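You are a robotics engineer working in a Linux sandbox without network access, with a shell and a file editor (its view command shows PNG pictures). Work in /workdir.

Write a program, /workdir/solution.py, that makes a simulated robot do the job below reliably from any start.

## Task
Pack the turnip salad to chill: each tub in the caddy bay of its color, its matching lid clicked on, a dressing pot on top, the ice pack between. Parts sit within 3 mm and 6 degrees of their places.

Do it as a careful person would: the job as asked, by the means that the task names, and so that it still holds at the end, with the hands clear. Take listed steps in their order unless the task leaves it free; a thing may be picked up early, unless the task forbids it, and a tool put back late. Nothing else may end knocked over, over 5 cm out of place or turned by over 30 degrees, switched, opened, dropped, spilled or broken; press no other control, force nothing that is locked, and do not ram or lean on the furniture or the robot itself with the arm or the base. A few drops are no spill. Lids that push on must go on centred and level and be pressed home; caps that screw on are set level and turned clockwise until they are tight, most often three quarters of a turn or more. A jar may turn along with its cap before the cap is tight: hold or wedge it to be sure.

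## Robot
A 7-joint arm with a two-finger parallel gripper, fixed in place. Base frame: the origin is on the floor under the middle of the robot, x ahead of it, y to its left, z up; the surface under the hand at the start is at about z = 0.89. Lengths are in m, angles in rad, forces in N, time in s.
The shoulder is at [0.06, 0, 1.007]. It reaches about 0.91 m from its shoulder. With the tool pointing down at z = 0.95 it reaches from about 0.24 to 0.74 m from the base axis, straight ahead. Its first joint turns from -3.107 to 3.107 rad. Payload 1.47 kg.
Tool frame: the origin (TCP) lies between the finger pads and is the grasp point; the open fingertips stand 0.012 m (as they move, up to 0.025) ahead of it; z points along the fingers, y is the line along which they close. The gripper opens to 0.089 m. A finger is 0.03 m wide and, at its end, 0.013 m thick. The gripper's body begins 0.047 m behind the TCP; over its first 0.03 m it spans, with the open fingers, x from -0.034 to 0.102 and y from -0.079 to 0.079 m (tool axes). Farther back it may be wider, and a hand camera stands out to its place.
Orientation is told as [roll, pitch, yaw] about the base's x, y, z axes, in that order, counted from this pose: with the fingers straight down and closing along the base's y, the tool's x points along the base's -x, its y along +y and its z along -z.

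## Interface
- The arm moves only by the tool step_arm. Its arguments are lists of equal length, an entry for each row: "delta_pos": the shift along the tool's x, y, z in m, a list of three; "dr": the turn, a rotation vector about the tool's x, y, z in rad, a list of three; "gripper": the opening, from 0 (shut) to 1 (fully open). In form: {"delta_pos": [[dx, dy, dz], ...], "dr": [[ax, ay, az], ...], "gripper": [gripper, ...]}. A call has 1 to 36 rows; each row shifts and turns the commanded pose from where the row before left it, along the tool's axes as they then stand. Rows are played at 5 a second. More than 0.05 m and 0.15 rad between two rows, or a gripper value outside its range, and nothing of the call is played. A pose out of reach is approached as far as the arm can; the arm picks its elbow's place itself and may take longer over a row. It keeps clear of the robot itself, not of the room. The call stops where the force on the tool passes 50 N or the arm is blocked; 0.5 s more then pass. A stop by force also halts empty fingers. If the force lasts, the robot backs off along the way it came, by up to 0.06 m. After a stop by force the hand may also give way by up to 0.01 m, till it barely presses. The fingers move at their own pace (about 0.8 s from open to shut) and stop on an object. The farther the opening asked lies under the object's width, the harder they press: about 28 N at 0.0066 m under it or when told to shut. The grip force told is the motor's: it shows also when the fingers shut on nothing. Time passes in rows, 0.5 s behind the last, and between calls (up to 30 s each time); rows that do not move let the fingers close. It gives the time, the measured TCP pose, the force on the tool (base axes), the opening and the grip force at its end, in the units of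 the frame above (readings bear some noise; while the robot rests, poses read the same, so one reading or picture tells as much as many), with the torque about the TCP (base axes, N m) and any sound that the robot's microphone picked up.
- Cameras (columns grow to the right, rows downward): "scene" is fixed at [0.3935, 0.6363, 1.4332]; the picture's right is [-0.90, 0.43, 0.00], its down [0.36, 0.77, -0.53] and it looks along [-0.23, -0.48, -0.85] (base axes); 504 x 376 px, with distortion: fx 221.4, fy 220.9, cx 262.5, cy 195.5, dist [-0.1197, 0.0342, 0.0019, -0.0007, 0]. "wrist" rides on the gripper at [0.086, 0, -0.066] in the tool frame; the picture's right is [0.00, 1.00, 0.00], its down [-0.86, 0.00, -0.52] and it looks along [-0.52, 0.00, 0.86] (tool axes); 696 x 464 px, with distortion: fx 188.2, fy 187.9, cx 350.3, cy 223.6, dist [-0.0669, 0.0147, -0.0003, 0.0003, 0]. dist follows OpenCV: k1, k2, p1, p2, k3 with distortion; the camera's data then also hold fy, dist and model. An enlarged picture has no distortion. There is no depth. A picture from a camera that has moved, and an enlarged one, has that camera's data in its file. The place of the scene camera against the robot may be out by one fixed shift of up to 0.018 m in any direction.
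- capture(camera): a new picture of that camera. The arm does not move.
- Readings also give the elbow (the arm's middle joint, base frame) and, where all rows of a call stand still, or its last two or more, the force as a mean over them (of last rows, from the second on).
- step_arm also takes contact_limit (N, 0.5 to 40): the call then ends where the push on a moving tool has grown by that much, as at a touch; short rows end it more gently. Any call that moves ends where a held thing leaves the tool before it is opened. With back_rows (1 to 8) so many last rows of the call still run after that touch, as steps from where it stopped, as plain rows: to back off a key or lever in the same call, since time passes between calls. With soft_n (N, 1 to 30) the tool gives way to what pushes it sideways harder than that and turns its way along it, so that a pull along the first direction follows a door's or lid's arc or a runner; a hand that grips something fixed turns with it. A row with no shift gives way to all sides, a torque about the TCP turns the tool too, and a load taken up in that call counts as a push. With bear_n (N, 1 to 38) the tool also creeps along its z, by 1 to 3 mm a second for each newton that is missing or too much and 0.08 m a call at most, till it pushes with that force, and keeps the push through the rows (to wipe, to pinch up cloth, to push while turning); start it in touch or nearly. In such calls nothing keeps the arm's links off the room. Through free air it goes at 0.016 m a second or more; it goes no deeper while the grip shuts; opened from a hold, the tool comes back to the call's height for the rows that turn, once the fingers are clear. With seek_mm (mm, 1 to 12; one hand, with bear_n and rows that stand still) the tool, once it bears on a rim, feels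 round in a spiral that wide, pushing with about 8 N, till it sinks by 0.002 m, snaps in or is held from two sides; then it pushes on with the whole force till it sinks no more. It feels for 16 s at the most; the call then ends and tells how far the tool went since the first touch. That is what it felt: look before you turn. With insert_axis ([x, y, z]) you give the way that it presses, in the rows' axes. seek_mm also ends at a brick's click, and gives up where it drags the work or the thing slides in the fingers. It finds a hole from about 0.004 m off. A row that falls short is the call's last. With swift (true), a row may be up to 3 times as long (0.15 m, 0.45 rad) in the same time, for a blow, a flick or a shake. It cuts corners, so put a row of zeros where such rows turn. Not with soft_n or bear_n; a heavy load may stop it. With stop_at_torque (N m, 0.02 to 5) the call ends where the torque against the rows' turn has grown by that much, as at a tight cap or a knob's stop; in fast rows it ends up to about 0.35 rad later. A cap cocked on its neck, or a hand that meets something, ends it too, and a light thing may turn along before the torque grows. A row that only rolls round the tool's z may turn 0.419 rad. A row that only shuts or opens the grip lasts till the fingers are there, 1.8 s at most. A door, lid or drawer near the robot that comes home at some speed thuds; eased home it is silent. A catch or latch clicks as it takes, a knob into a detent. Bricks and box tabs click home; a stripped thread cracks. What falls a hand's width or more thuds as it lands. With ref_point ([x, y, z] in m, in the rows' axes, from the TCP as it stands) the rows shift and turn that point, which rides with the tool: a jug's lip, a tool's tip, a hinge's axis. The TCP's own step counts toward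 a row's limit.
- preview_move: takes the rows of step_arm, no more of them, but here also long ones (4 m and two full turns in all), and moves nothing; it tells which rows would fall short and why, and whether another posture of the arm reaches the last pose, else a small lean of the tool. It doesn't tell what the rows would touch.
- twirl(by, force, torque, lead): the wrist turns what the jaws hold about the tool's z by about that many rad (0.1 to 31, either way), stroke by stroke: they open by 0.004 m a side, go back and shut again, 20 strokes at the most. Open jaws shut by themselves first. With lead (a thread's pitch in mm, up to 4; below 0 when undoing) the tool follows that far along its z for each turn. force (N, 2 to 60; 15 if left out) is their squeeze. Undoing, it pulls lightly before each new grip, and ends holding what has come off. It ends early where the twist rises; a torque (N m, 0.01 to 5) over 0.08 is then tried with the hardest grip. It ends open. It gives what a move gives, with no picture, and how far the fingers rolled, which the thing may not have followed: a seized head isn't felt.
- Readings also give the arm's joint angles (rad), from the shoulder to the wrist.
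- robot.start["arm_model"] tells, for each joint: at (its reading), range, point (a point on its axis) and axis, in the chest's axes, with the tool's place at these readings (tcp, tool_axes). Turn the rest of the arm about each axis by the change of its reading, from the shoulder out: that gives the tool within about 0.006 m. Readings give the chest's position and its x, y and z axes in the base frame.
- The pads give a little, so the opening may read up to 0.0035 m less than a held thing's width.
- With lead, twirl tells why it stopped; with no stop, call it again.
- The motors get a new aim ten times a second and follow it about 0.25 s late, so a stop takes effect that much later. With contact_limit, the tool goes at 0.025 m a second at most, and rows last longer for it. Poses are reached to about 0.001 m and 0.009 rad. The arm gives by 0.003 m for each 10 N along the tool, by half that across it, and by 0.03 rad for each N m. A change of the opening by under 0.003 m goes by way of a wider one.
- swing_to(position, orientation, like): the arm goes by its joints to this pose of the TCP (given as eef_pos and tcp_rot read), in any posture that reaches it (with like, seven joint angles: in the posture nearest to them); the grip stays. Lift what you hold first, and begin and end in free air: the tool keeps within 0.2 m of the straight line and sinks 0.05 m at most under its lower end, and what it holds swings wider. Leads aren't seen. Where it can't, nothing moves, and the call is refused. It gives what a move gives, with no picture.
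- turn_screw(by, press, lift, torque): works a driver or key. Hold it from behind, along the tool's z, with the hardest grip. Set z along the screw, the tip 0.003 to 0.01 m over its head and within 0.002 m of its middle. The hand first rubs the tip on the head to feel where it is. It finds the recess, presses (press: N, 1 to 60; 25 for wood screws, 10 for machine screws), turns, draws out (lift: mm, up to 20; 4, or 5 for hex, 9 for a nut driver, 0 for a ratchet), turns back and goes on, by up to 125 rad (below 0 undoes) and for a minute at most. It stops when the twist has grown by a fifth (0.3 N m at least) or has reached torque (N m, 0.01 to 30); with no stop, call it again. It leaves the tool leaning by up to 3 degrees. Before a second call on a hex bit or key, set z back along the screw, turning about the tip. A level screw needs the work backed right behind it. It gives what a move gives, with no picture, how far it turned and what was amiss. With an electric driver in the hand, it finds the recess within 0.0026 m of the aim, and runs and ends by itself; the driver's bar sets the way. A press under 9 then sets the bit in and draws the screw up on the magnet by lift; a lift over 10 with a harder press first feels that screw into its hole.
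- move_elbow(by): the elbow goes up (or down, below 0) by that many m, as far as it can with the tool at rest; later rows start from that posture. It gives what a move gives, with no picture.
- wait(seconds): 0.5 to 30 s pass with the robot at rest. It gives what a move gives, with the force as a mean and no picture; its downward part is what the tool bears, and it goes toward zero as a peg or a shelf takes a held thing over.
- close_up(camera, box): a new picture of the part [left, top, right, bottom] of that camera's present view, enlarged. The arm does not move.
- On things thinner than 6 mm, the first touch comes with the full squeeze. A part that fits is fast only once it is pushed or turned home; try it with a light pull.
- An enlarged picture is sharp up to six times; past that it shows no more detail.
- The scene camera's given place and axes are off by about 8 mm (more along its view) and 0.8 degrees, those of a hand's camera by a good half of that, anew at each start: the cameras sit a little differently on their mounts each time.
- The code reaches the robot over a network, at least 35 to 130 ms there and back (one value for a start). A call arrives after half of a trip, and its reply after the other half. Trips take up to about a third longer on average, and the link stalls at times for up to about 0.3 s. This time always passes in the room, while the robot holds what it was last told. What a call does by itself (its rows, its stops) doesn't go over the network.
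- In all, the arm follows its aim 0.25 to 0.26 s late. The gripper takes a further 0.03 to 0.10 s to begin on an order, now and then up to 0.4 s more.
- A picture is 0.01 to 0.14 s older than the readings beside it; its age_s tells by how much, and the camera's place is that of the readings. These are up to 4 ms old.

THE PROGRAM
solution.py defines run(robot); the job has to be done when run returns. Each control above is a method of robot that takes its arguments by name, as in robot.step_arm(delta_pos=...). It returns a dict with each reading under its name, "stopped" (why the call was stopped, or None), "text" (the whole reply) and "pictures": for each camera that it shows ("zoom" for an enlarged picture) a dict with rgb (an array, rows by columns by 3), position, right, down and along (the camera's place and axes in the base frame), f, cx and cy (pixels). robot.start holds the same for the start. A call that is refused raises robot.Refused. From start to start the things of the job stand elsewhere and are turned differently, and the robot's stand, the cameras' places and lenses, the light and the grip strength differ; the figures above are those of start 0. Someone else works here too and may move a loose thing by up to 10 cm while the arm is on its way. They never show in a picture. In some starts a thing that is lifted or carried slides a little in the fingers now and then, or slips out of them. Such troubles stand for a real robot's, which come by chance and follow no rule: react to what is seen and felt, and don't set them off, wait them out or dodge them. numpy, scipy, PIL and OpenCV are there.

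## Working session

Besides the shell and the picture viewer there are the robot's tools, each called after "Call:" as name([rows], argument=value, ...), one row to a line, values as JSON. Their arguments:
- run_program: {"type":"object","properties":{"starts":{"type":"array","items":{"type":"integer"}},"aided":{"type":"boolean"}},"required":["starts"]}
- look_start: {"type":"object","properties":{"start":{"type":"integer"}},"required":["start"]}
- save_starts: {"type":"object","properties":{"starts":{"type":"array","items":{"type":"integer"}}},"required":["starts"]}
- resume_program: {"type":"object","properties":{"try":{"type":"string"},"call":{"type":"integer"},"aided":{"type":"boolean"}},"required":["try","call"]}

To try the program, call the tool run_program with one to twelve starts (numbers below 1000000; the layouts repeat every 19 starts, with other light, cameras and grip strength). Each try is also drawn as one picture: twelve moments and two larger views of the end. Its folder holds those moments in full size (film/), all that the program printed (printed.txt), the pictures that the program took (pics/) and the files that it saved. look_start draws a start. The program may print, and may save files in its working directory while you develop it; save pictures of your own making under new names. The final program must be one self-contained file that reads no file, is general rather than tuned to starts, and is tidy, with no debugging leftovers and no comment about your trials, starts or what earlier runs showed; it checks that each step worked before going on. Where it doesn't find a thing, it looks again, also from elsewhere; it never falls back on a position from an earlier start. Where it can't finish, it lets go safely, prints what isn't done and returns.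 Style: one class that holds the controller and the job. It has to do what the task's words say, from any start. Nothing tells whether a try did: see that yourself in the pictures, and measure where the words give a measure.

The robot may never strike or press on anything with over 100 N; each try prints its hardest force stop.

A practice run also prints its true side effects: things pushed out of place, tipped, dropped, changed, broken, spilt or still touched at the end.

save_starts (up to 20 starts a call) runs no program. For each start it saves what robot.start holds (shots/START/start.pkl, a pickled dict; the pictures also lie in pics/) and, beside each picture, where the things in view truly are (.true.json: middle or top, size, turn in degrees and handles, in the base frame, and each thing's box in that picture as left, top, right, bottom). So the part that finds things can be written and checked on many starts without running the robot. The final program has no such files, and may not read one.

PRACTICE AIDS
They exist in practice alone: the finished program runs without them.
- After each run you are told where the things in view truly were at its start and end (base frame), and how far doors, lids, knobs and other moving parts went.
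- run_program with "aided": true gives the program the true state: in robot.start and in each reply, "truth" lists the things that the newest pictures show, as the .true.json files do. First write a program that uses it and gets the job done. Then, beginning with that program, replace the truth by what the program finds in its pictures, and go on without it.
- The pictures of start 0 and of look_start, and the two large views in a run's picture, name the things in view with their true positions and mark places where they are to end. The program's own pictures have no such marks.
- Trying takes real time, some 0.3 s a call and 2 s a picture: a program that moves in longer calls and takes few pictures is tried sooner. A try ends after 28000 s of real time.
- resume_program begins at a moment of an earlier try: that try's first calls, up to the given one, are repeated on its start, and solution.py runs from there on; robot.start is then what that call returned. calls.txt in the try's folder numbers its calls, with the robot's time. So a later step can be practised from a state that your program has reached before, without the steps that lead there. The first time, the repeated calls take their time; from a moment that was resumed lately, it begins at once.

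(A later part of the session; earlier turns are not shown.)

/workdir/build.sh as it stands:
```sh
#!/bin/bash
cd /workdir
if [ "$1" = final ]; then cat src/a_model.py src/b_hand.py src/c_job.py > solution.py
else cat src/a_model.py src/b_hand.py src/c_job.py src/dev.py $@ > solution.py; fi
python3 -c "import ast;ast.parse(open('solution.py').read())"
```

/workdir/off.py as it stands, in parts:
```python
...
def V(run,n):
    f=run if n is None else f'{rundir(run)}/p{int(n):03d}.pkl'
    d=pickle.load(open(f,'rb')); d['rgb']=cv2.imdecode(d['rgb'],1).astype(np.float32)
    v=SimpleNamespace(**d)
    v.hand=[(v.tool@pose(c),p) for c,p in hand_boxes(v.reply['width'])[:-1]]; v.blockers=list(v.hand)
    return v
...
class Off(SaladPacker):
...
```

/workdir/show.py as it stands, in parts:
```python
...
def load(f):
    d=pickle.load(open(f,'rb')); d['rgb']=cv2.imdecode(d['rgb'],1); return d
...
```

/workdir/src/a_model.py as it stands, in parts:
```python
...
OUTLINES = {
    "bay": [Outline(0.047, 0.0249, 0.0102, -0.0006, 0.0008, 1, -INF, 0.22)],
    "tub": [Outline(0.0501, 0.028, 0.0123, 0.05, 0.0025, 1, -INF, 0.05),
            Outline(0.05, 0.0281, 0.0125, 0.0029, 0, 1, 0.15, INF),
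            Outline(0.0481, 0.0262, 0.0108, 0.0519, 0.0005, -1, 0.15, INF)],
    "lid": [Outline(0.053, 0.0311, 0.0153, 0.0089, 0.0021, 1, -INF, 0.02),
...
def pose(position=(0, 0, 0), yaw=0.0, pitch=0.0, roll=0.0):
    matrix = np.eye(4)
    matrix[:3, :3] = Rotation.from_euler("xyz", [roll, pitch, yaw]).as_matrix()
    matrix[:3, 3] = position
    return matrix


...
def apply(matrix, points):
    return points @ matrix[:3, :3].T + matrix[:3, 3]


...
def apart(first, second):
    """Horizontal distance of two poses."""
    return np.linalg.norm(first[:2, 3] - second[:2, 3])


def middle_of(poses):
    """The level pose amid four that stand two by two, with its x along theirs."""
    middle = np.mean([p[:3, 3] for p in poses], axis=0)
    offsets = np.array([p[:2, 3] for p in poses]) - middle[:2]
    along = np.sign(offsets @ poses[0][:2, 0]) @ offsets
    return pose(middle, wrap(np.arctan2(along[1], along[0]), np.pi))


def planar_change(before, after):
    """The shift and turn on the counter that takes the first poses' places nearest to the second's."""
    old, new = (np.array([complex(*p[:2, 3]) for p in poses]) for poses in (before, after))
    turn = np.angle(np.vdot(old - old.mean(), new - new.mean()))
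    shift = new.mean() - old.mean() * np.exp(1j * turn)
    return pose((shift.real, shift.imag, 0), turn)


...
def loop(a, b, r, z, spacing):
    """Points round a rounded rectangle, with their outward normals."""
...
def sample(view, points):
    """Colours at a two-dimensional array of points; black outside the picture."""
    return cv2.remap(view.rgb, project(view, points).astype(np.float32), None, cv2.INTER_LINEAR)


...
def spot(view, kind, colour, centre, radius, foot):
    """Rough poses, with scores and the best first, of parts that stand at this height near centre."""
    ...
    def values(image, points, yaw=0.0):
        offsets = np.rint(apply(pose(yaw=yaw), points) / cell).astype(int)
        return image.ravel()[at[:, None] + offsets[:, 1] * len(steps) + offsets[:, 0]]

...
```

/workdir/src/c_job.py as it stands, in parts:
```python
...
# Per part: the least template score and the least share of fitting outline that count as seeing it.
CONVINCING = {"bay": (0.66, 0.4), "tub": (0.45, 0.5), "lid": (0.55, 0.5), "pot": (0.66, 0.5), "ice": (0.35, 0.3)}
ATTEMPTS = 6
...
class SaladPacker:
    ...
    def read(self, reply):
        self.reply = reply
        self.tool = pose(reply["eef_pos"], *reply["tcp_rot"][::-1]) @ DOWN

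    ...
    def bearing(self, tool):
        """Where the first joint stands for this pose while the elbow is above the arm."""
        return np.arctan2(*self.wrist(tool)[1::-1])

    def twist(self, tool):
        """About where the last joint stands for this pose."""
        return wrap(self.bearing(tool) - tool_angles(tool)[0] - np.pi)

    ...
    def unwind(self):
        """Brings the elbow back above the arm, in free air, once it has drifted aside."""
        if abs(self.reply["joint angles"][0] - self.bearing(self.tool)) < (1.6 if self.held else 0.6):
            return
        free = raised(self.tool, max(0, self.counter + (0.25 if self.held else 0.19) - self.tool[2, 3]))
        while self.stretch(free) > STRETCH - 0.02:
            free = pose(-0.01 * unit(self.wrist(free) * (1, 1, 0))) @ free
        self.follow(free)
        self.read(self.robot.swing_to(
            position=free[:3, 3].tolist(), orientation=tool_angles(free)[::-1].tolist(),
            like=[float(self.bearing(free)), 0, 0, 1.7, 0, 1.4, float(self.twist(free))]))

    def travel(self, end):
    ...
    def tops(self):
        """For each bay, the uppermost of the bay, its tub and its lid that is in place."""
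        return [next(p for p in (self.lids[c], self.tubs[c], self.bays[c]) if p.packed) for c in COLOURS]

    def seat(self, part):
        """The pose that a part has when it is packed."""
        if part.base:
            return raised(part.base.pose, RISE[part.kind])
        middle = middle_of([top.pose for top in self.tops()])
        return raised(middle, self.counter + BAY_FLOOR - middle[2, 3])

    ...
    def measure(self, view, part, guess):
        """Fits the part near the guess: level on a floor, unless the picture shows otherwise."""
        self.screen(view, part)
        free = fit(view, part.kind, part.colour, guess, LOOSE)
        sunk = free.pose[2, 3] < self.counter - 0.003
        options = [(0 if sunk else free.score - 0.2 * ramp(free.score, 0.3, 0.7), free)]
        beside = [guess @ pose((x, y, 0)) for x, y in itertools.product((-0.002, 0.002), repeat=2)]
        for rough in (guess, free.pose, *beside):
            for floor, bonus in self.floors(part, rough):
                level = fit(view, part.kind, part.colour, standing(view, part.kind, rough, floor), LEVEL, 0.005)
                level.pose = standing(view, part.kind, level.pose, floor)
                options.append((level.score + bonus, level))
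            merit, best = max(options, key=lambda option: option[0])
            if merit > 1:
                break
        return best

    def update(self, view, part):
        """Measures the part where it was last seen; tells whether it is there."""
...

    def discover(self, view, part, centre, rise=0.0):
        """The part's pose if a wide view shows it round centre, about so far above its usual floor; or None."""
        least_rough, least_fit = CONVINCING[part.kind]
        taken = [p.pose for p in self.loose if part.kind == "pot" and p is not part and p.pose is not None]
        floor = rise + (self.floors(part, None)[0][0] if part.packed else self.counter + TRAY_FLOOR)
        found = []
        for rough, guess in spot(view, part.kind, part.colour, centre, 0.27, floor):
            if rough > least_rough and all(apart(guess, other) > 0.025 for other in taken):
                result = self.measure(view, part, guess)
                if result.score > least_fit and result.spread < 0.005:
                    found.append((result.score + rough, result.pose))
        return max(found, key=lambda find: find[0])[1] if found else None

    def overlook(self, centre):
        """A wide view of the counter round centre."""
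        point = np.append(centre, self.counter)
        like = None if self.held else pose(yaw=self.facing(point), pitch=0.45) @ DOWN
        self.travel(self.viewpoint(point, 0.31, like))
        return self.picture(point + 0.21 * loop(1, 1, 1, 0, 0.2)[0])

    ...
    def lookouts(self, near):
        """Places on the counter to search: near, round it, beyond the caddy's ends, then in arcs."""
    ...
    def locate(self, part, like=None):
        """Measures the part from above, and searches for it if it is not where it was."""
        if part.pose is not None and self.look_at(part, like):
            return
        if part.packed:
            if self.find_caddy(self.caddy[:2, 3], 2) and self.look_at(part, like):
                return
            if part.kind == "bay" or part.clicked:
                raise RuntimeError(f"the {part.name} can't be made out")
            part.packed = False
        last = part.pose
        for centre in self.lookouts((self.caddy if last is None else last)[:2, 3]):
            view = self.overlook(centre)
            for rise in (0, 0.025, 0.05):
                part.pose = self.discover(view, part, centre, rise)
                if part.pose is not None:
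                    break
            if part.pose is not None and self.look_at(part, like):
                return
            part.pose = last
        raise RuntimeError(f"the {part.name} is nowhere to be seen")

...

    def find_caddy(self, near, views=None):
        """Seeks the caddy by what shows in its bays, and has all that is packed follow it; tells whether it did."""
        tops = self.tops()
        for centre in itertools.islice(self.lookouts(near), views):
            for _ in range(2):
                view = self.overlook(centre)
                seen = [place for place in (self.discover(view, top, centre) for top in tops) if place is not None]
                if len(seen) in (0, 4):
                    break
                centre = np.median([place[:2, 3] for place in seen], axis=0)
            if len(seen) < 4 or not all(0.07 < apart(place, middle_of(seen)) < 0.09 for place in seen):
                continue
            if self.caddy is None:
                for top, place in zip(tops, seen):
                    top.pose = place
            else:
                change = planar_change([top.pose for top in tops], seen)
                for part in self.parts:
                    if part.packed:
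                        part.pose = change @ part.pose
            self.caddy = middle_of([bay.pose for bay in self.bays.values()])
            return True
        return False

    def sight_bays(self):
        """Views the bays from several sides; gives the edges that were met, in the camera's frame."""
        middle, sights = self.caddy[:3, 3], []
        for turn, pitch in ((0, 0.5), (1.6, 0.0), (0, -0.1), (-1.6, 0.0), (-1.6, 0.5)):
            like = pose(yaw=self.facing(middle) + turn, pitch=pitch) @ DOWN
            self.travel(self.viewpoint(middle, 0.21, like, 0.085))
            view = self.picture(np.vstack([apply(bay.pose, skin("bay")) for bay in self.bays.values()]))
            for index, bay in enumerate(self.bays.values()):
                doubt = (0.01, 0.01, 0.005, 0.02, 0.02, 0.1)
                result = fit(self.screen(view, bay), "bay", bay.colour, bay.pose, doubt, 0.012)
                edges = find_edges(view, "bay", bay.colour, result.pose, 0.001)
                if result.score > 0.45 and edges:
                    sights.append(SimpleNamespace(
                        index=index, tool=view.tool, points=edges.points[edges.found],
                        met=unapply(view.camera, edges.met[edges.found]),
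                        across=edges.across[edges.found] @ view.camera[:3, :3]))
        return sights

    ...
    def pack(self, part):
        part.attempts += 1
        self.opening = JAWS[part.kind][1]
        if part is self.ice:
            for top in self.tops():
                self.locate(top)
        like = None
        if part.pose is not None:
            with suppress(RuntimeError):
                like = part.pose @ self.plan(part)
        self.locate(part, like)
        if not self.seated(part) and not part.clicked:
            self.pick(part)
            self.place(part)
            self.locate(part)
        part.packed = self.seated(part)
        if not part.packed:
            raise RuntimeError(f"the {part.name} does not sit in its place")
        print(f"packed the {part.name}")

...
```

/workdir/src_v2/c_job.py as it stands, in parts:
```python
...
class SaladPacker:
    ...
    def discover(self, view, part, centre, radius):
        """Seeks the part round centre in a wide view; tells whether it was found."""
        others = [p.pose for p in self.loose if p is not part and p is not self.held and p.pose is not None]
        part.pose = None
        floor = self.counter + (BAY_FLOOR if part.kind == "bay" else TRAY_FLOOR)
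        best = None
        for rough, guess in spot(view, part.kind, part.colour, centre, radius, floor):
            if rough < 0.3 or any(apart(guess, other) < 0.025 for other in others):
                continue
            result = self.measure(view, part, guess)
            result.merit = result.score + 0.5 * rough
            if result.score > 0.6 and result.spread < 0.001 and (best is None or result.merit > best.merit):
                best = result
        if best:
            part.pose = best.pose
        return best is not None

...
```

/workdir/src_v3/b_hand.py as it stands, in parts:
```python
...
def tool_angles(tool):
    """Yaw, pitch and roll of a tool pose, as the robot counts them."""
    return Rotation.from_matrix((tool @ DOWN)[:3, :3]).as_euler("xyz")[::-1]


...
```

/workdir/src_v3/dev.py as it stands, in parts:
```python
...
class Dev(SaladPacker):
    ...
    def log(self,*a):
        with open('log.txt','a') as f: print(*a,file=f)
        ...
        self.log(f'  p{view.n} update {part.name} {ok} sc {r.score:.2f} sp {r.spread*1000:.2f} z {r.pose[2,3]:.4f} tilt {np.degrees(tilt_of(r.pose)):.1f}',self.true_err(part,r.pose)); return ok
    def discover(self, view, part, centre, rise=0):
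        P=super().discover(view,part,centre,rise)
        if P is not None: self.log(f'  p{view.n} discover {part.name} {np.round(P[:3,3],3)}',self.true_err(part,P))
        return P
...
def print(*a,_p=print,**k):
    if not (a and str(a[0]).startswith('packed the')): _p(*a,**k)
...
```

View /workdir/v/a.png

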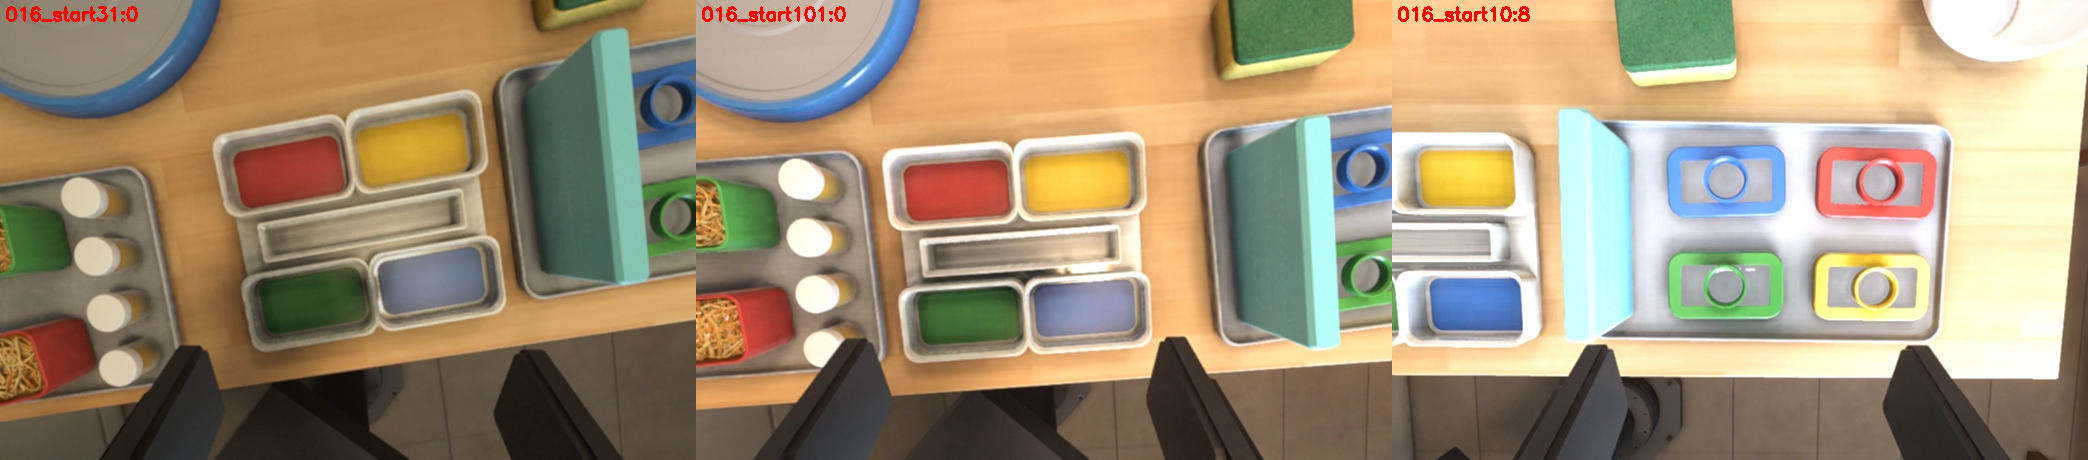

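```bash
cd /workdir && cat > t19.py <<'E'
# would a bare lid pass for a pot?
from off import *
from multiprocessing import Pool
import re
def stats(v,P):
    pts=np.stack([apply(P,loop(r,r,r,.038,.002*r/.012)[0][:30]) for r in (.004,.008,.012)]); c=sample(v,pts).reshape(-1,3)
    return round(float(np.median(c.min(1))/np.percentile(v.rgb.max(-1),98)),2),round(float(np.median(c.min(1))))
def work(a):
    run,n,name=a
    v=V(run,n); o=Off(v); p=o.by[name]
    if p.kind=='pot':
        r=o.measure(v,p,p.pose); return ('true',run,n,name,round(r.score,2),round(r.spread*1000,2),*stats(v,r.pose))
    pot=o.pots[p.colour]
    if pot.packed or o.held: return None
    pot.pose=o.seat(pot) if p.packed or p.pose[2,3]>.92 else pose((*p.pose[:2,3],p.pose[2,3]))
    r=o.measure(v,pot,pot.pose); return ('false',run,n,name,round(r.score,2),round(r.spread*1000,2),*stats(v,r.pose),round(r.pose[2,3],4))
if __name__=='__main__':
    J=[]
    for a in sys.argv[1:]:
      for d in sorted(glob.glob(f'runs/{a}*')):
        for l in open(d+'/log.txt'):
            m=re.match(r'  p(\d+) update (.*?lid) True ',l)
            if m: J.append((d[5:],int(m[1]),m[2]))
    R=[r for r in Pool(2).map(work,J) if r]
    for k,sel in (('true',lambda r:r[0]=='true'),('on tray',lambda r:r[0]=='false' and r[8]<.92),('on tub',lambda r:r[0]=='false' and r[8]>=.92)):
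        a=np.array([r[4:8] for r in R if sel(r)]); print(k,len(a)); print(np.percentile(a,[0,5,50,95,100],0).T)
E
time python3 t19.py 016
```

```text
true 145
[[  0.96    0.982   1.      1.      1.   ]
 [  0.09    0.09    0.1     0.168   0.35 ]
 [  0.66    0.78    0.92    1.      1.   ]
 [131.    172.4   233.    255.    255.   ]]
on tray 48
[[  0.81     0.8535   0.88     0.9365   0.96  ]
 [  0.18     0.1835   0.2      0.5865   0.89  ]
 [  0.48     0.5      0.58     0.69     0.72  ]
 [110.     122.35   146.5    176.3    184.    ]]
on tub 48
[[  0.83     0.8435   0.87     0.89     0.94  ]
 [  0.19     0.19     0.2      0.21     0.44  ]
 [  0.37     0.39     0.465    0.61     0.63  ]
 [ 83.      95.     116.     155.65   161.    ]]
real	0m23.561s
user	0m42.965s
sys	0m0.205s
```

```bash
cd /workdir && python3 - <<'E'
s=open('t19.py').read()
i=s.index('def stats'); j=s.index('def work')
s=s[:i]+'''def stats(v,P):
    ang=np.linspace(0,2*np.pi,48,endpoint=False); ring=lambda rs: sample(v,apply(P,np.stack([np.c_[r*np.cos(ang),r*np.sin(ang),np.full(48,.038)] for r in rs]))).min(-1)
    cap=np.median(ring((.004,.008,.012))); out=np.percentile(ring((.02,.023,.026,.029)),75)
    return round(float(cap/out),2),round(float(cap))
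'''+s[j:]
s=s.replace("J=[]","J=[]").replace("print(np.percentile(a,[0,5,50,95,100],0).T)","print(np.percentile(a,[0,5,50,95,100],0).T[2:]); print(sorted([(r[6],r[7],r[1],r[2]) for r in R if sel(r)])[slice(0,8) if k=='true' else slice(-5,None)])")
open('t19.py','w').write(s)
E
time python3 t19.py 016 015 014
```

```text
true 333
[[  1.28    1.446   1.79    2.274   2.51 ]
 [111.    158.2   230.    255.    255.   ]]
[(1.28, 111, '014_start1', 64), (1.35, 255, '014_start10', 59), (1.36, 254, '016_start19', 67), (1.38, 184, '015_start11', 73), (1.38, 226, '016_start24', 65), (1.4, 214, '015_start3', 60), (1.41, 255, '016_start10', 57), (1.42, 150, '014_start7', 64)]
on tray 109
[[  0.93   0.95   0.99   1.05   1.07]
 [109.   122.4  145.   177.   186.  ]]
[(1.05, 148, '015_start14', 37), (1.05, 170, '016_start8', 35), (1.05, 175, '014_start8', 38), (1.05, 183, '016_start10', 32), (1.07, 186, '014_start10', 39)]
on tub 109
[[  0.76    0.824   0.95    0.99    1.01 ]
 [ 83.     92.    115.    156.    171.   ]]
[(1.0, 119, '016_start19', 34), (1.0, 131, '016_start4', 34), (1.0, 136, '016_start10', 36), (1.01, 120, '016_start6', 35), (1.01, 151, '015_start5', 39)]
real	1m27.683s
user	2m27.794s
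sys	0m0.506s
```

```bash
cd /workdir && python3 - <<'E'
s=open('src/a_model.py').read()
s=s.rstrip('\n')+'''


def capped(view, place):
    """Whether a pot's cap shows at this pose, whiter than what is round it; a lid's empty ring is not."""
    radii = np.array([0.004, 0.008, 0.012, 0.02, 0.023, 0.026, 0.029])[:, None, None]
    circles = radii * loop(1, 1, 1, 0, 0.13)[0] + (0, 0, OUTLINES["pot"][0].z)
    white = sample(view, apply(place, circles)).min(axis=-1)
    return np.median(white[:3]) > min(1.15 * np.percentile(white[3:], 75), 235)
'''
open('src/a_model.py','w').write(s)
s=open('src/c_job.py').read()
def rep(a,b):
    global s
    assert s.count(a)==1,a
    s=s.replace(a,b)
rep('''                break
        return best
''','''                break
        if part.kind == "pot" and not capped(view, best.pose):
            best.score = 0.0
        return best
''')
rep('''    def discover(self, view, part, centre, rise=0.0):''','''    def discover(self, view, part, centre, radius=0.27, rise=0.0):''')
rep('''spot(view, part.kind, part.colour, centre, 0.27, floor)''','''spot(view, part.kind, part.colour, centre, radius, floor)''')
rep('''self.discover(view, part, centre, rise)''','''self.discover(view, part, centre, rise=rise)''')
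i=s.index('    def find_caddy'); j=s.index('    def sight_bays')
s=s[:i]+'''    def find_caddy(self, near, views=None):
        """Seeks the caddy by what shows in its bays; tells whether it was found."""
        for centre in itertools.islice(self.lookouts(near), views):
            for radius in (0.27, 0.15):
                view = self.overlook(centre)
                seen = [self.discover(view, top, centre, radius) for top in self.tops()]
                seen = [place for place in seen if place is not None]
                if len(seen) == 4 and all(0.07 < apart(place, middle_of(seen)) < 0.09 for place in seen):
                    self.note_caddy(seen)
                    return True
                if not seen:
                    break
                centre = np.median([place[:2, 3] for place in seen], axis=0)
        return False

    def note_caddy(self, seen):
        """Takes in where the tops of the four bays were seen; all that is packed follows them."""
        if self.caddy is None:
            for bay, place in zip(self.bays.values(), seen):
                bay.pose = place
        change = planar_change([top.pose for top in self.tops()], seen)
        for part in self.parts:
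            if part.packed:
                part.pose = change @ part.pose
        self.caddy = middle_of([bay.pose for bay in self.bays.values()])

'''+s[j:]
open('src/c_job.py','w').write(s)
s=open('src/dev.py').read()
s=s.replace('''    def discover(self, view, part, centre, rise=0):
        P=super().discover(view,part,centre,rise)''','''    def discover(self, view, part, centre, radius=.27, rise=0):
        P=super().discover(view,part,centre,radius,rise)''')
open('src/dev.py','w').write(s)
E
./build.sh; time python3 t6.py 016 015 | cut -c1-170 | head -16; python3 - <<'E'
import pickle
R=pickle.load(open('/workdir/v/t6.pkl','rb'))
print('false pots')
for r in sorted([r for r in R if r[1]=='pot' and not r[3] and r[5]>.55 and r[6]>.4],key=lambda r:-r[5]-r[6]): print(*r)
print('weak pots')
for r in sorted([r for r in R if r[1]=='pot' and r[3] and r[4]>.6 and (r[5]<.7 or r[6]<.6)],key=lambda r:r[5]+r[6]): print(*r)
E
```

```text
bay 99 true rough [0.73 0.95 1.   1.  ] fit [0.4  0.71 0.84 0.99] | false 112 [1.02 1.08 1.85 1.85]
tub 97 true rough [0.56 0.84 0.94 0.98] fit [0.59 0.7  0.82 0.88] | false 68 [0.82 0.85 0.85 0.87]
lid 109 true rough [0.91 1.   1.   1.  ] fit [0.63 0.67 0.78 0.84] | false 107 [0.81 0.82 0.83 0.83]
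pot 161 true rough [0.68 0.7  0.77 0.81] fit [0.73 0.84 0.9  0.94] | false 590 [1.16 1.18 1.18 1.19]
ice 36 true rough [0.49 0.5  0.55 0.63] fit [0.34 0.58 0.77 0.86] | false 17 [0.76 0.8  0.82 0.89]
weak true
015_start5/p006 ice mint True 1.0 0.58 0.42 0.42 [0.516, 0.271, 0.894]
016_start10/p008 ice mint True 0.94 0.72 0.34 0.53 [0.695, 0.195, 0.894]
016_start31/p000 bay blue True 1.0 0.73 0.4 0.22 [0.417, 0.157, 0.899]
015_start17/p006 ice mint True 1.0 0.51 0.66 0.26 [0.538, 0.175, 0.895]
015_start15/p007 tub yellow True 1.0 0.56 0.63 0.19 [0.118, 0.606, 0.894]
016_start8/p006 ice mint True 1.0 0.53 0.71 0.29 [0.636, 0.239, 0.894]
016_start10/p006 ice mint True 1.0 0.51 0.74 0.24 [0.674, 0.205, 0.894]
016_start16/p006 ice mint True 1.0 0.54 0.76 0.27 [0.593, 0.197, 0.894]
016_start18/p006 ice mint True 1.0 0.54 0.76 0.28 [0.601, 0.172, 0.894]
015_start16/p006 ice mint True 1.0 0.54 0.78 0.26 [0.593, 0.196, 0.894]
false pots
016_start8/p006 pot white False 0 0.58 0.55 0.4 [0.721, 0.21, 0.894]
015_start13/p006 pot white False 0 0.56 0.57 0.37 [0.549, 0.173, 0.894]
015_start5/p006 pot white False 0 0.56 0.48 0.36 [0.617, 0.238, 0.894]
weak pots
015_start11/p007 pot white True 0.7 0.48 0.82 0.24 [0.148, 0.314, 0.894]
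016_start24/p007 pot white True 0.65 0.55 0.91 0.26 [0.217, 0.466, 0.894]
015_start2/p006 pot white True 0.85 0.65 0.83 0.22 [0.207, 0.416, 0.894]
016_start2/p006 pot white True 0.85 0.63 0.86 0.22 [0.207, 0.416, 0.894]
015_start5/p007 pot white True 0.7 0.56 0.95 0.23 [0.217, 0.466, 0.894]
015_start5/p012 pot white True 0.75 0.56 0.95 0.21 [0.216, 0.465, 0.894]
016_start18/p006 pot white True 1.0 0.68 0.89 0.26 [0.321, 0.442, 0.894]
015_start6/p006 pot white True 1.0 0.68 0.91 0.23 [0.297, 0.46, 0.894]
015_start14/p006 pot white True 1.0 0.69 0.92 0.24 [0.425, 0.392, 0.894]
016_start6/p006 pot white True 1.0 0.69 0.93 0.23 [0.297, 0.46, 0.894]
real	8m48.261s
user	13m52.189s
sys	0m7.414s
```

```bash
cd /workdir && python3 - <<'E'
s=open('src/c_job.py').read()
def rep(a,b):
    global s
    assert s.count(a)==1,a
    s=s.replace(a,b)
rep('"bay": (0.66, 0.4)','"bay": (0.6, 0.3)')
rep('"pot": (0.66, 0.5)','"pot": (0.6, 0.5)')
rep('''        self.read(self.robot.swing_to(
            position=free[:3, 3].tolist(), orientation=tool_angles(free)[::-1].tolist(),
            like=[float(self.bearing(free)), 0, 0, 1.7, 0, 1.4, float(self.twist(free))]))
''','''        with suppress(self.robot.Refused):
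            self.read(self.robot.swing_to(
                position=free[:3, 3].tolist(), orientation=tool_angles(free)[::-1].tolist(),
                like=[float(self.bearing(free)), 0, 0, 1.7, 0, 1.4, float(self.twist(free))]))
''')
rep('''                self.locate(top)
        like = None
''','''                self.locate(top)
        elif part.attempts > 1:
            self.locate(part.base)
        like = None
''')
open('src/c_job.py','w').write(s)
E
cat > src/t_shift.py <<'E'

# test: make the program's belief about the caddy wrong, as if it had been moved
class Shift(Dev):
    def place(self, part):
        plan={'yellow tub':(0.04,-0.03,0.1),'green lid':(-0.05,0.03,-0.15),'pot for the green lid':(0.03,0.05,0.1)}
        if part.name in plan and part.attempts==1:
            x,y,a=plan[part.name]; c=self.caddy@pose((x,y,0),a)@np.linalg.inv(self.caddy)
            for p in self.parts:
                if p.packed: p.pose=c@p.pose
            self.caddy=c@self.caddy; self.log('SHIFTED belief',part.name)
        super().place(part)
def run(robot):
    Shift(robot).run()
E
./build.sh src/t_shift.py
```

```text
(no output)
```

Call:
run_program(starts=[6,48], aided=true)

```text
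start 6: the program ran to its end; ended at 857 s after 518 calls; force stops 0; side effects: none; picture: runs/017_start6/film.png
truly, at the start (base frame, m): stoneware caddy middle [0.37, 0.288, 0.905], turned -45.0 degrees; red salad tub middle [0.145, 0.448, 0.92], turned -43.0 degrees; dressing pot middle [0.197, 0.36, 0.913], turned -45.0 degrees; yellow salad tub middle [0.117, 0.605, 0.92], turned -44.0 degrees; dressing pot middle [0.231, 0.394, 0.913], turned -45.0 degrees; green salad tub middle [0.21, 0.513, 0.92], turned -45.0 degrees; dressing pot middle [0.264, 0.427, 0.913], turned -45.0 degrees; blue salad tub middle [0.063, 0.53, 0.92], turned 44.0 degrees; dressing pot middle [0.297, 0.46, 0.913], turned -45.0 degrees; ice pack middle [0.513, 0.139, 0.937], turned 49.0 degrees; red tub lid middle [0.72, 0.021, 0.904], turned -42.0 degrees; yellow tub lid middle [0.659, -0.05, 0.904], turned -41.0 degrees; green tub lid middle [0.557, 0.039, 0.904], turned -40.0 degrees; blue tub lid middle [0.619, 0.109, 0.904], turned -39.0 degrees; lid tray middle [0.615, 0.05, 0.896], turned -41.0 degrees
truly, at the end (base frame, m): stoneware caddy middle [0.37, 0.288, 0.905], turned -45.0 degrees; red salad tub middle [0.373, 0.368, 0.925], turned -45.0 degrees; dressing pot middle [0.199, 0.362, 0.913], turned -45.0 degrees; yellow salad tub middle [0.45, 0.291, 0.925], turned -45.0 degrees; dressing pot middle [0.231, 0.394, 0.913], turned -45.0 degrees; green salad tub middle [0.29, 0.285, 0.925], turned -45.0 degrees; dressing pot middle [0.264, 0.427, 0.913], turned -46.0 degrees; blue salad tub middle [0.367, 0.209, 0.925], turned -45.0 degrees; dressing pot middle [0.297, 0.46, 0.913], turned -45.0 degrees; ice pack middle [0.513, 0.139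, 0.937], turned 49.0 degrees; red tub lid middle [0.373, 0.368, 0.954], turned -45.0 degrees; yellow tub lid middle [0.45, 0.291, 0.954], turned -45.0 degrees; green tub lid middle [0.556, 0.037, 0.904], turned -40.0 degrees; blue tub lid middle [0.616, 0.106, 0.904], turned -39.0 degrees; tub tray middle [0.154, 0.504, 0.896], turned -45.0 degrees; salad bowl lid middle [0.405, 0.616, 0.9], turned 155.0 degrees
truly, parts that move: processor speed dial turns from 0 (shut) to 100 (open) degrees: 0 at the start, 0 to 0 on the way, 0 at the end
found no free grasp on the yellow tub
the green tub has left its place
the green bay can't be made out
the green bay can't be made out
the blue tub has left its place
the blue bay can't be made out
the blue bay can't be made out
the red lid can't be made out
the yellow lid can't be made out
the red lid can't be made out
the yellow lid can't be made out
the red lid can't be made out
the yellow lid can't be made out
the green bay can't be made out
the blue bay can't be made out
the green bay can't be made out
the blue bay can't be made out
the green bay can't be made out
the blue bay can't be made out
the red lid can't be made out
the yellow lid can't be made out
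the red lid can't be made out
the yellow lid can't be made out
the red lid can't be made out
the yellow lid can't be made out
the red lid can't be made out
the red lid can't be made out
the red lid can't be made out
the red lid can't be made out
the red lid can't be made out
the red lid can't be made out
not packed: green tub, blue tub, green lid, blue lid, pot for the red lid, pot for the yellow lid, pot for the green lid, pot for the blue lid, ice pack

start 48: the program ran to its end; ended at 765 s after 464 calls; force stops 0; side effects: none; picture: runs/017_start48/film.png
truly, at the start (base frame, m): stoneware caddy middle [0.535, 0.329, 0.905], turned -45.0 degrees; red salad tub middle [0.322, 0.483, 0.92], turned -43.0 degrees; dressing pot middle [0.361, 0.395, 0.913], turned -140.0 degrees; yellow salad tub middle [0.294, 0.641, 0.92], turned -44.0 degrees; dressing pot middle [0.408, 0.429, 0.913], turned -45.0 degrees; green salad tub middle [0.387, 0.548, 0.92], turned -45.0 degrees; dressing pot middle [0.441, 0.462, 0.913], turned -45.0 degrees; blue salad tub middle [0.229, 0.576, 0.92], turned -46.0 degrees; dressing pot middle [0.474, 0.495, 0.913], turned -45.0 degrees; ice pack middle [0.674, 0.205, 0.937], turned 45.0 degrees; red tub lid middle [0.872, 0.071, 0.904], turned -46.0 degrees; yellow tub lid middle [0.805, 0.005, 0.904], turned -45.0 degrees; green tub lid middle [0.71, 0.101, 0.904], turned -44.0 degrees; blue tub lid middle [0.777, 0.167, 0.904], turned -43.0 degrees; tub tray middle [0.331, 0.539, 0.896], turned -45.0 degrees
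truly, at the end (base frame, m): stoneware caddy middle [0.535, 0.329, 0.905], turned -45.0 degrees; red salad tub middle [0.538, 0.409, 0.925], turned -45.0 degrees; dressing pot middle [0.363, 0.396, 0.913], turned -140.0 degrees; yellow salad tub middle [0.615, 0.332, 0.925], turned -44.0 degrees; dressing pot middle [0.408, 0.429, 0.913], turned -45.0 degrees; green salad tub middle [0.455, 0.327, 0.925], turned -45.0 degrees; dressing pot middle [0.441, 0.462, 0.913], turned -45.0 degrees; blue salad tub middle [0.533, 0.25, 0.925], turned -45.0 degrees; dressing pot middle [0.474, 0.495, 0.913], turned -45.0 degrees; ice pack middle [0.674, 0.205, 0.937], turned 45.0 degrees; red tub lid middle [0.538, 0.409, 0.954], turned -45.0 degrees; yellow tub lid middle [0.615, 0.332, 0.954], turned -44.0 degrees; green tub lid middle [0.711, 0.101, 0.904], turned -44.0 degrees; blue tub lid middle [0.777, 0.166, 0.904], turned -44.0 degrees; tub tray middle [0.331, 0.539, 0.896], turned -45.0 degrees; salad bowl lid middle [0.582, 0.651, 0.9], turned 155.0 degrees
truly, parts that move: processor speed dial turns from 0 (shut) to 100 (open) degrees: 0 at the start, 0 to 0 on the way, 0 at the end
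the green tub slipped out of the fingers
the green tub has left its place
the green bay can't be made out
the blue tub has left its place
the blue bay can't be made out
the blue bay can't be made out
the red lid can't be made out
found no free grasp on the pot for the yellow lid
the red lid can't be made out
the yellow lid can't be made out
the red lid can't be made out
the yellow lid can't be made out
the green bay can't be made out
the blue bay can't be made out
the green bay can't be made out
the blue bay can't be made out
the green bay can't be made out
the blue bay can't be made out
the red lid can't be made out
the yellow lid can't be made out
the red lid can't be made out
the yellow lid can't be made out
the red lid can't be made out
the yellow lid can't be made out
the red lid can't be made out
the red lid can't be made out
the red lid can't be made out
the red lid can't be made out
the red lid can't be made out
the red lid can't be made out
not packed: green tub, blue tub, green lid, blue lid, pot for the red lid, pot for the yellow lid, pot for the green lid, pot for the blue lid, ice pack
```

```bash
cd /workdir; for s in 6 48; do grep -E -A14 "SHIFTED" runs/017_start$s/log.txt | cut -c1-140; echo ======; done
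```

```text
SHIFTED belief green lid
  p46 update green tub False sc 0.00 sp 10.00 z 0.8996 tilt 0.0 err [-13.8  67.7   0.6] yaw -8.6 truetilt 0
  p47 discover red lid [0.373 0.368 0.944] err [-0.1  0.3 -0.1] yaw 0.4 truetilt 0
  p47 discover green tub [0.291 0.284 0.9  ] err [ 0.6 -0.5  0.6] yaw 0.1 truetilt 0
  p48 discover red lid [0.372 0.368 0.944] err [-0.5  0.3 -0.1] yaw 0.5 truetilt 0
  p48 discover green tub [0.29  0.284 0.9  ] err [ 0.4 -0.7  0.6] yaw 0.3 truetilt 0
  p50 discover green tub [0.29  0.285 0.901] err [ 0.2 -0.1  1.7] yaw 0.1 truetilt 0
  p51 update green tub True sc 1.00 sp 0.36 z 0.8993 tilt 0.5 err [-0.2 -0.5  0.2] yaw 0.2 truetilt 0
TROUBLE call 228 t 341.3: the green tub has left its place
STEP pack green lid False call 232 t 351.7 cpu 53 elb 1.18 j1 1.27
  p52 update green bay False sc 0.00 sp 10.00 z 0.8996 tilt 0.0 err [-14.2  68.4   0.6] yaw -8.5 truetilt 0
  p53 discover red lid [0.373 0.368 0.944] err [-0.4  0.3 -0.1] yaw 0.5 truetilt 0
  p53 discover yellow lid [0.45  0.291 0.944] err [-0.1  0.4 -0.1] yaw 0.3 truetilt 0
  p53 discover blue tub [0.367 0.209 0.9  ] err [0.2 0.1 0.6] yaw 0.7 truetilt 0
  p54 discover red lid [0.373 0.368 0.944] err [-0.3  0.1 -0.1] yaw 0.4 truetilt 0
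======
SHIFTED belief yellow tub
  p17 update yellow bay False sc 0.00 sp 10.00 z 0.8996 tilt 0.0 err [  7.1 -40.4   0.6] yaw 6.1 truetilt 0
  p18 discover red tub [0.537 0.409 0.9  ] err [-1.1  0.3  0.6] yaw 0.5 truetilt 0
  p18 discover yellow bay [0.614 0.332 0.9  ] err [-1.   1.   0.6] yaw 0.3 truetilt 0
  p18 discover green bay [0.454 0.327 0.9  ] err [-1.1  0.3  0.6] yaw 0.3 truetilt 0
  p18 discover blue bay [0.533 0.249 0.9  ] err [0.  0.  0.6] yaw 0.1 truetilt 0
  p19 update yellow bay True sc 0.95 sp 0.13 z 0.8996 tilt 0.0 err [-0.   0.6  0.6] yaw 0.3 truetilt 0
  p20 grip yellow tub d [-0.8  0.2  2.9] [0.  0.4 0.4] pitch 0.19 err [ 0.3 -0.4 -0.4] yaw -0.3 truetilt 1
  lower True off [ 0.6 -0.2 -0. ] F [-0.2, -0.3, -1.2] [-0.04, -0.06, -0.01]
  p21 update yellow tub True sc 0.95 sp 0.09 z 0.8996 tilt 0.0 err [0.1 0.2 0.6] yaw -0.3 truetilt 0
STEP pack yellow tub True call 65 t 111.2 cpu 25 elb 1.18 j1 1.29
  p22 update green tub True sc 1.00 sp 0.09 z 0.8944 tilt 0.0 err [-0.9 -0.3  0.4] yaw 0.1 truetilt 0
[75 t125.4] [0.4282, 0.4609, 1.0125] [2.4, -1.1, 0.9] 0.0 ['stopped in row 9: the held thing left the tool; the commanded pose is now the me
TROUBLE call 75 t 125.4: the green tub slipped out of the fingers
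STEP pack green tub False call 75 t 125.4 cpu 26 elb 1.18 j1 1.29
--
SHIFTED belief green lid
  p49 update green tub False sc 0.01 sp 10.00 z 0.8996 tilt 0.0 err [-12.4  62.4   0.6] yaw -8.3 truetilt 0
  p50 discover red lid [0.539 0.41  0.944] err [ 0.6  0.7 -0.1] yaw 0.2 truetilt 0
  p50 discover green tub [0.456 0.326 0.9  ] err [ 0.7 -0.6  0.6] yaw 0.2 truetilt 0
  p50 discover blue tub [0.534 0.25  0.9  ] err [ 0.6 -0.4  0.6] yaw 0.6 truetilt 0
  p51 discover red lid [0.538 0.41  0.944] err [ 0.2  0.6 -0.1] yaw 0.2 truetilt 0
  p51 discover green tub [0.456 0.326 0.9  ] err [ 0.7 -0.9  0.6] yaw 0.1 truetilt 0
  p51 discover blue tub [0.533 0.25  0.9  ] err [ 0.3 -0.1  0.6] yaw 0.6 truetilt 0
  p53 discover green tub [0.454 0.325 0.894] err [-0.6 -1.6 -4.6] yaw 0.2 truetilt 0
  p54 update green tub True sc 0.90 sp 0.61 z 0.8994 tilt 1.2 err [ 0.9 -0.4  0.4] yaw 0.1 truetilt 0
TROUBLE call 213 t 314.3: the green tub has left its place
STEP pack green lid False call 217 t 324.4 cpu 50 elb 1.12 j1 1.65
  p55 update green bay False sc 0.00 sp 10.00 z 0.8996 tilt 0.0 err [-14.3  68.4   0.6] yaw -8.2 truetilt 0
  p56 discover red lid [0.538 0.409 0.944] err [ 0.2  0.1 -0.1] yaw 0.3 truetilt 0
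  p56 discover yellow lid [0.616 0.332 0.944] err [ 0.6 -0.1 -0.1] yaw -0.1 truetilt 0
======
```

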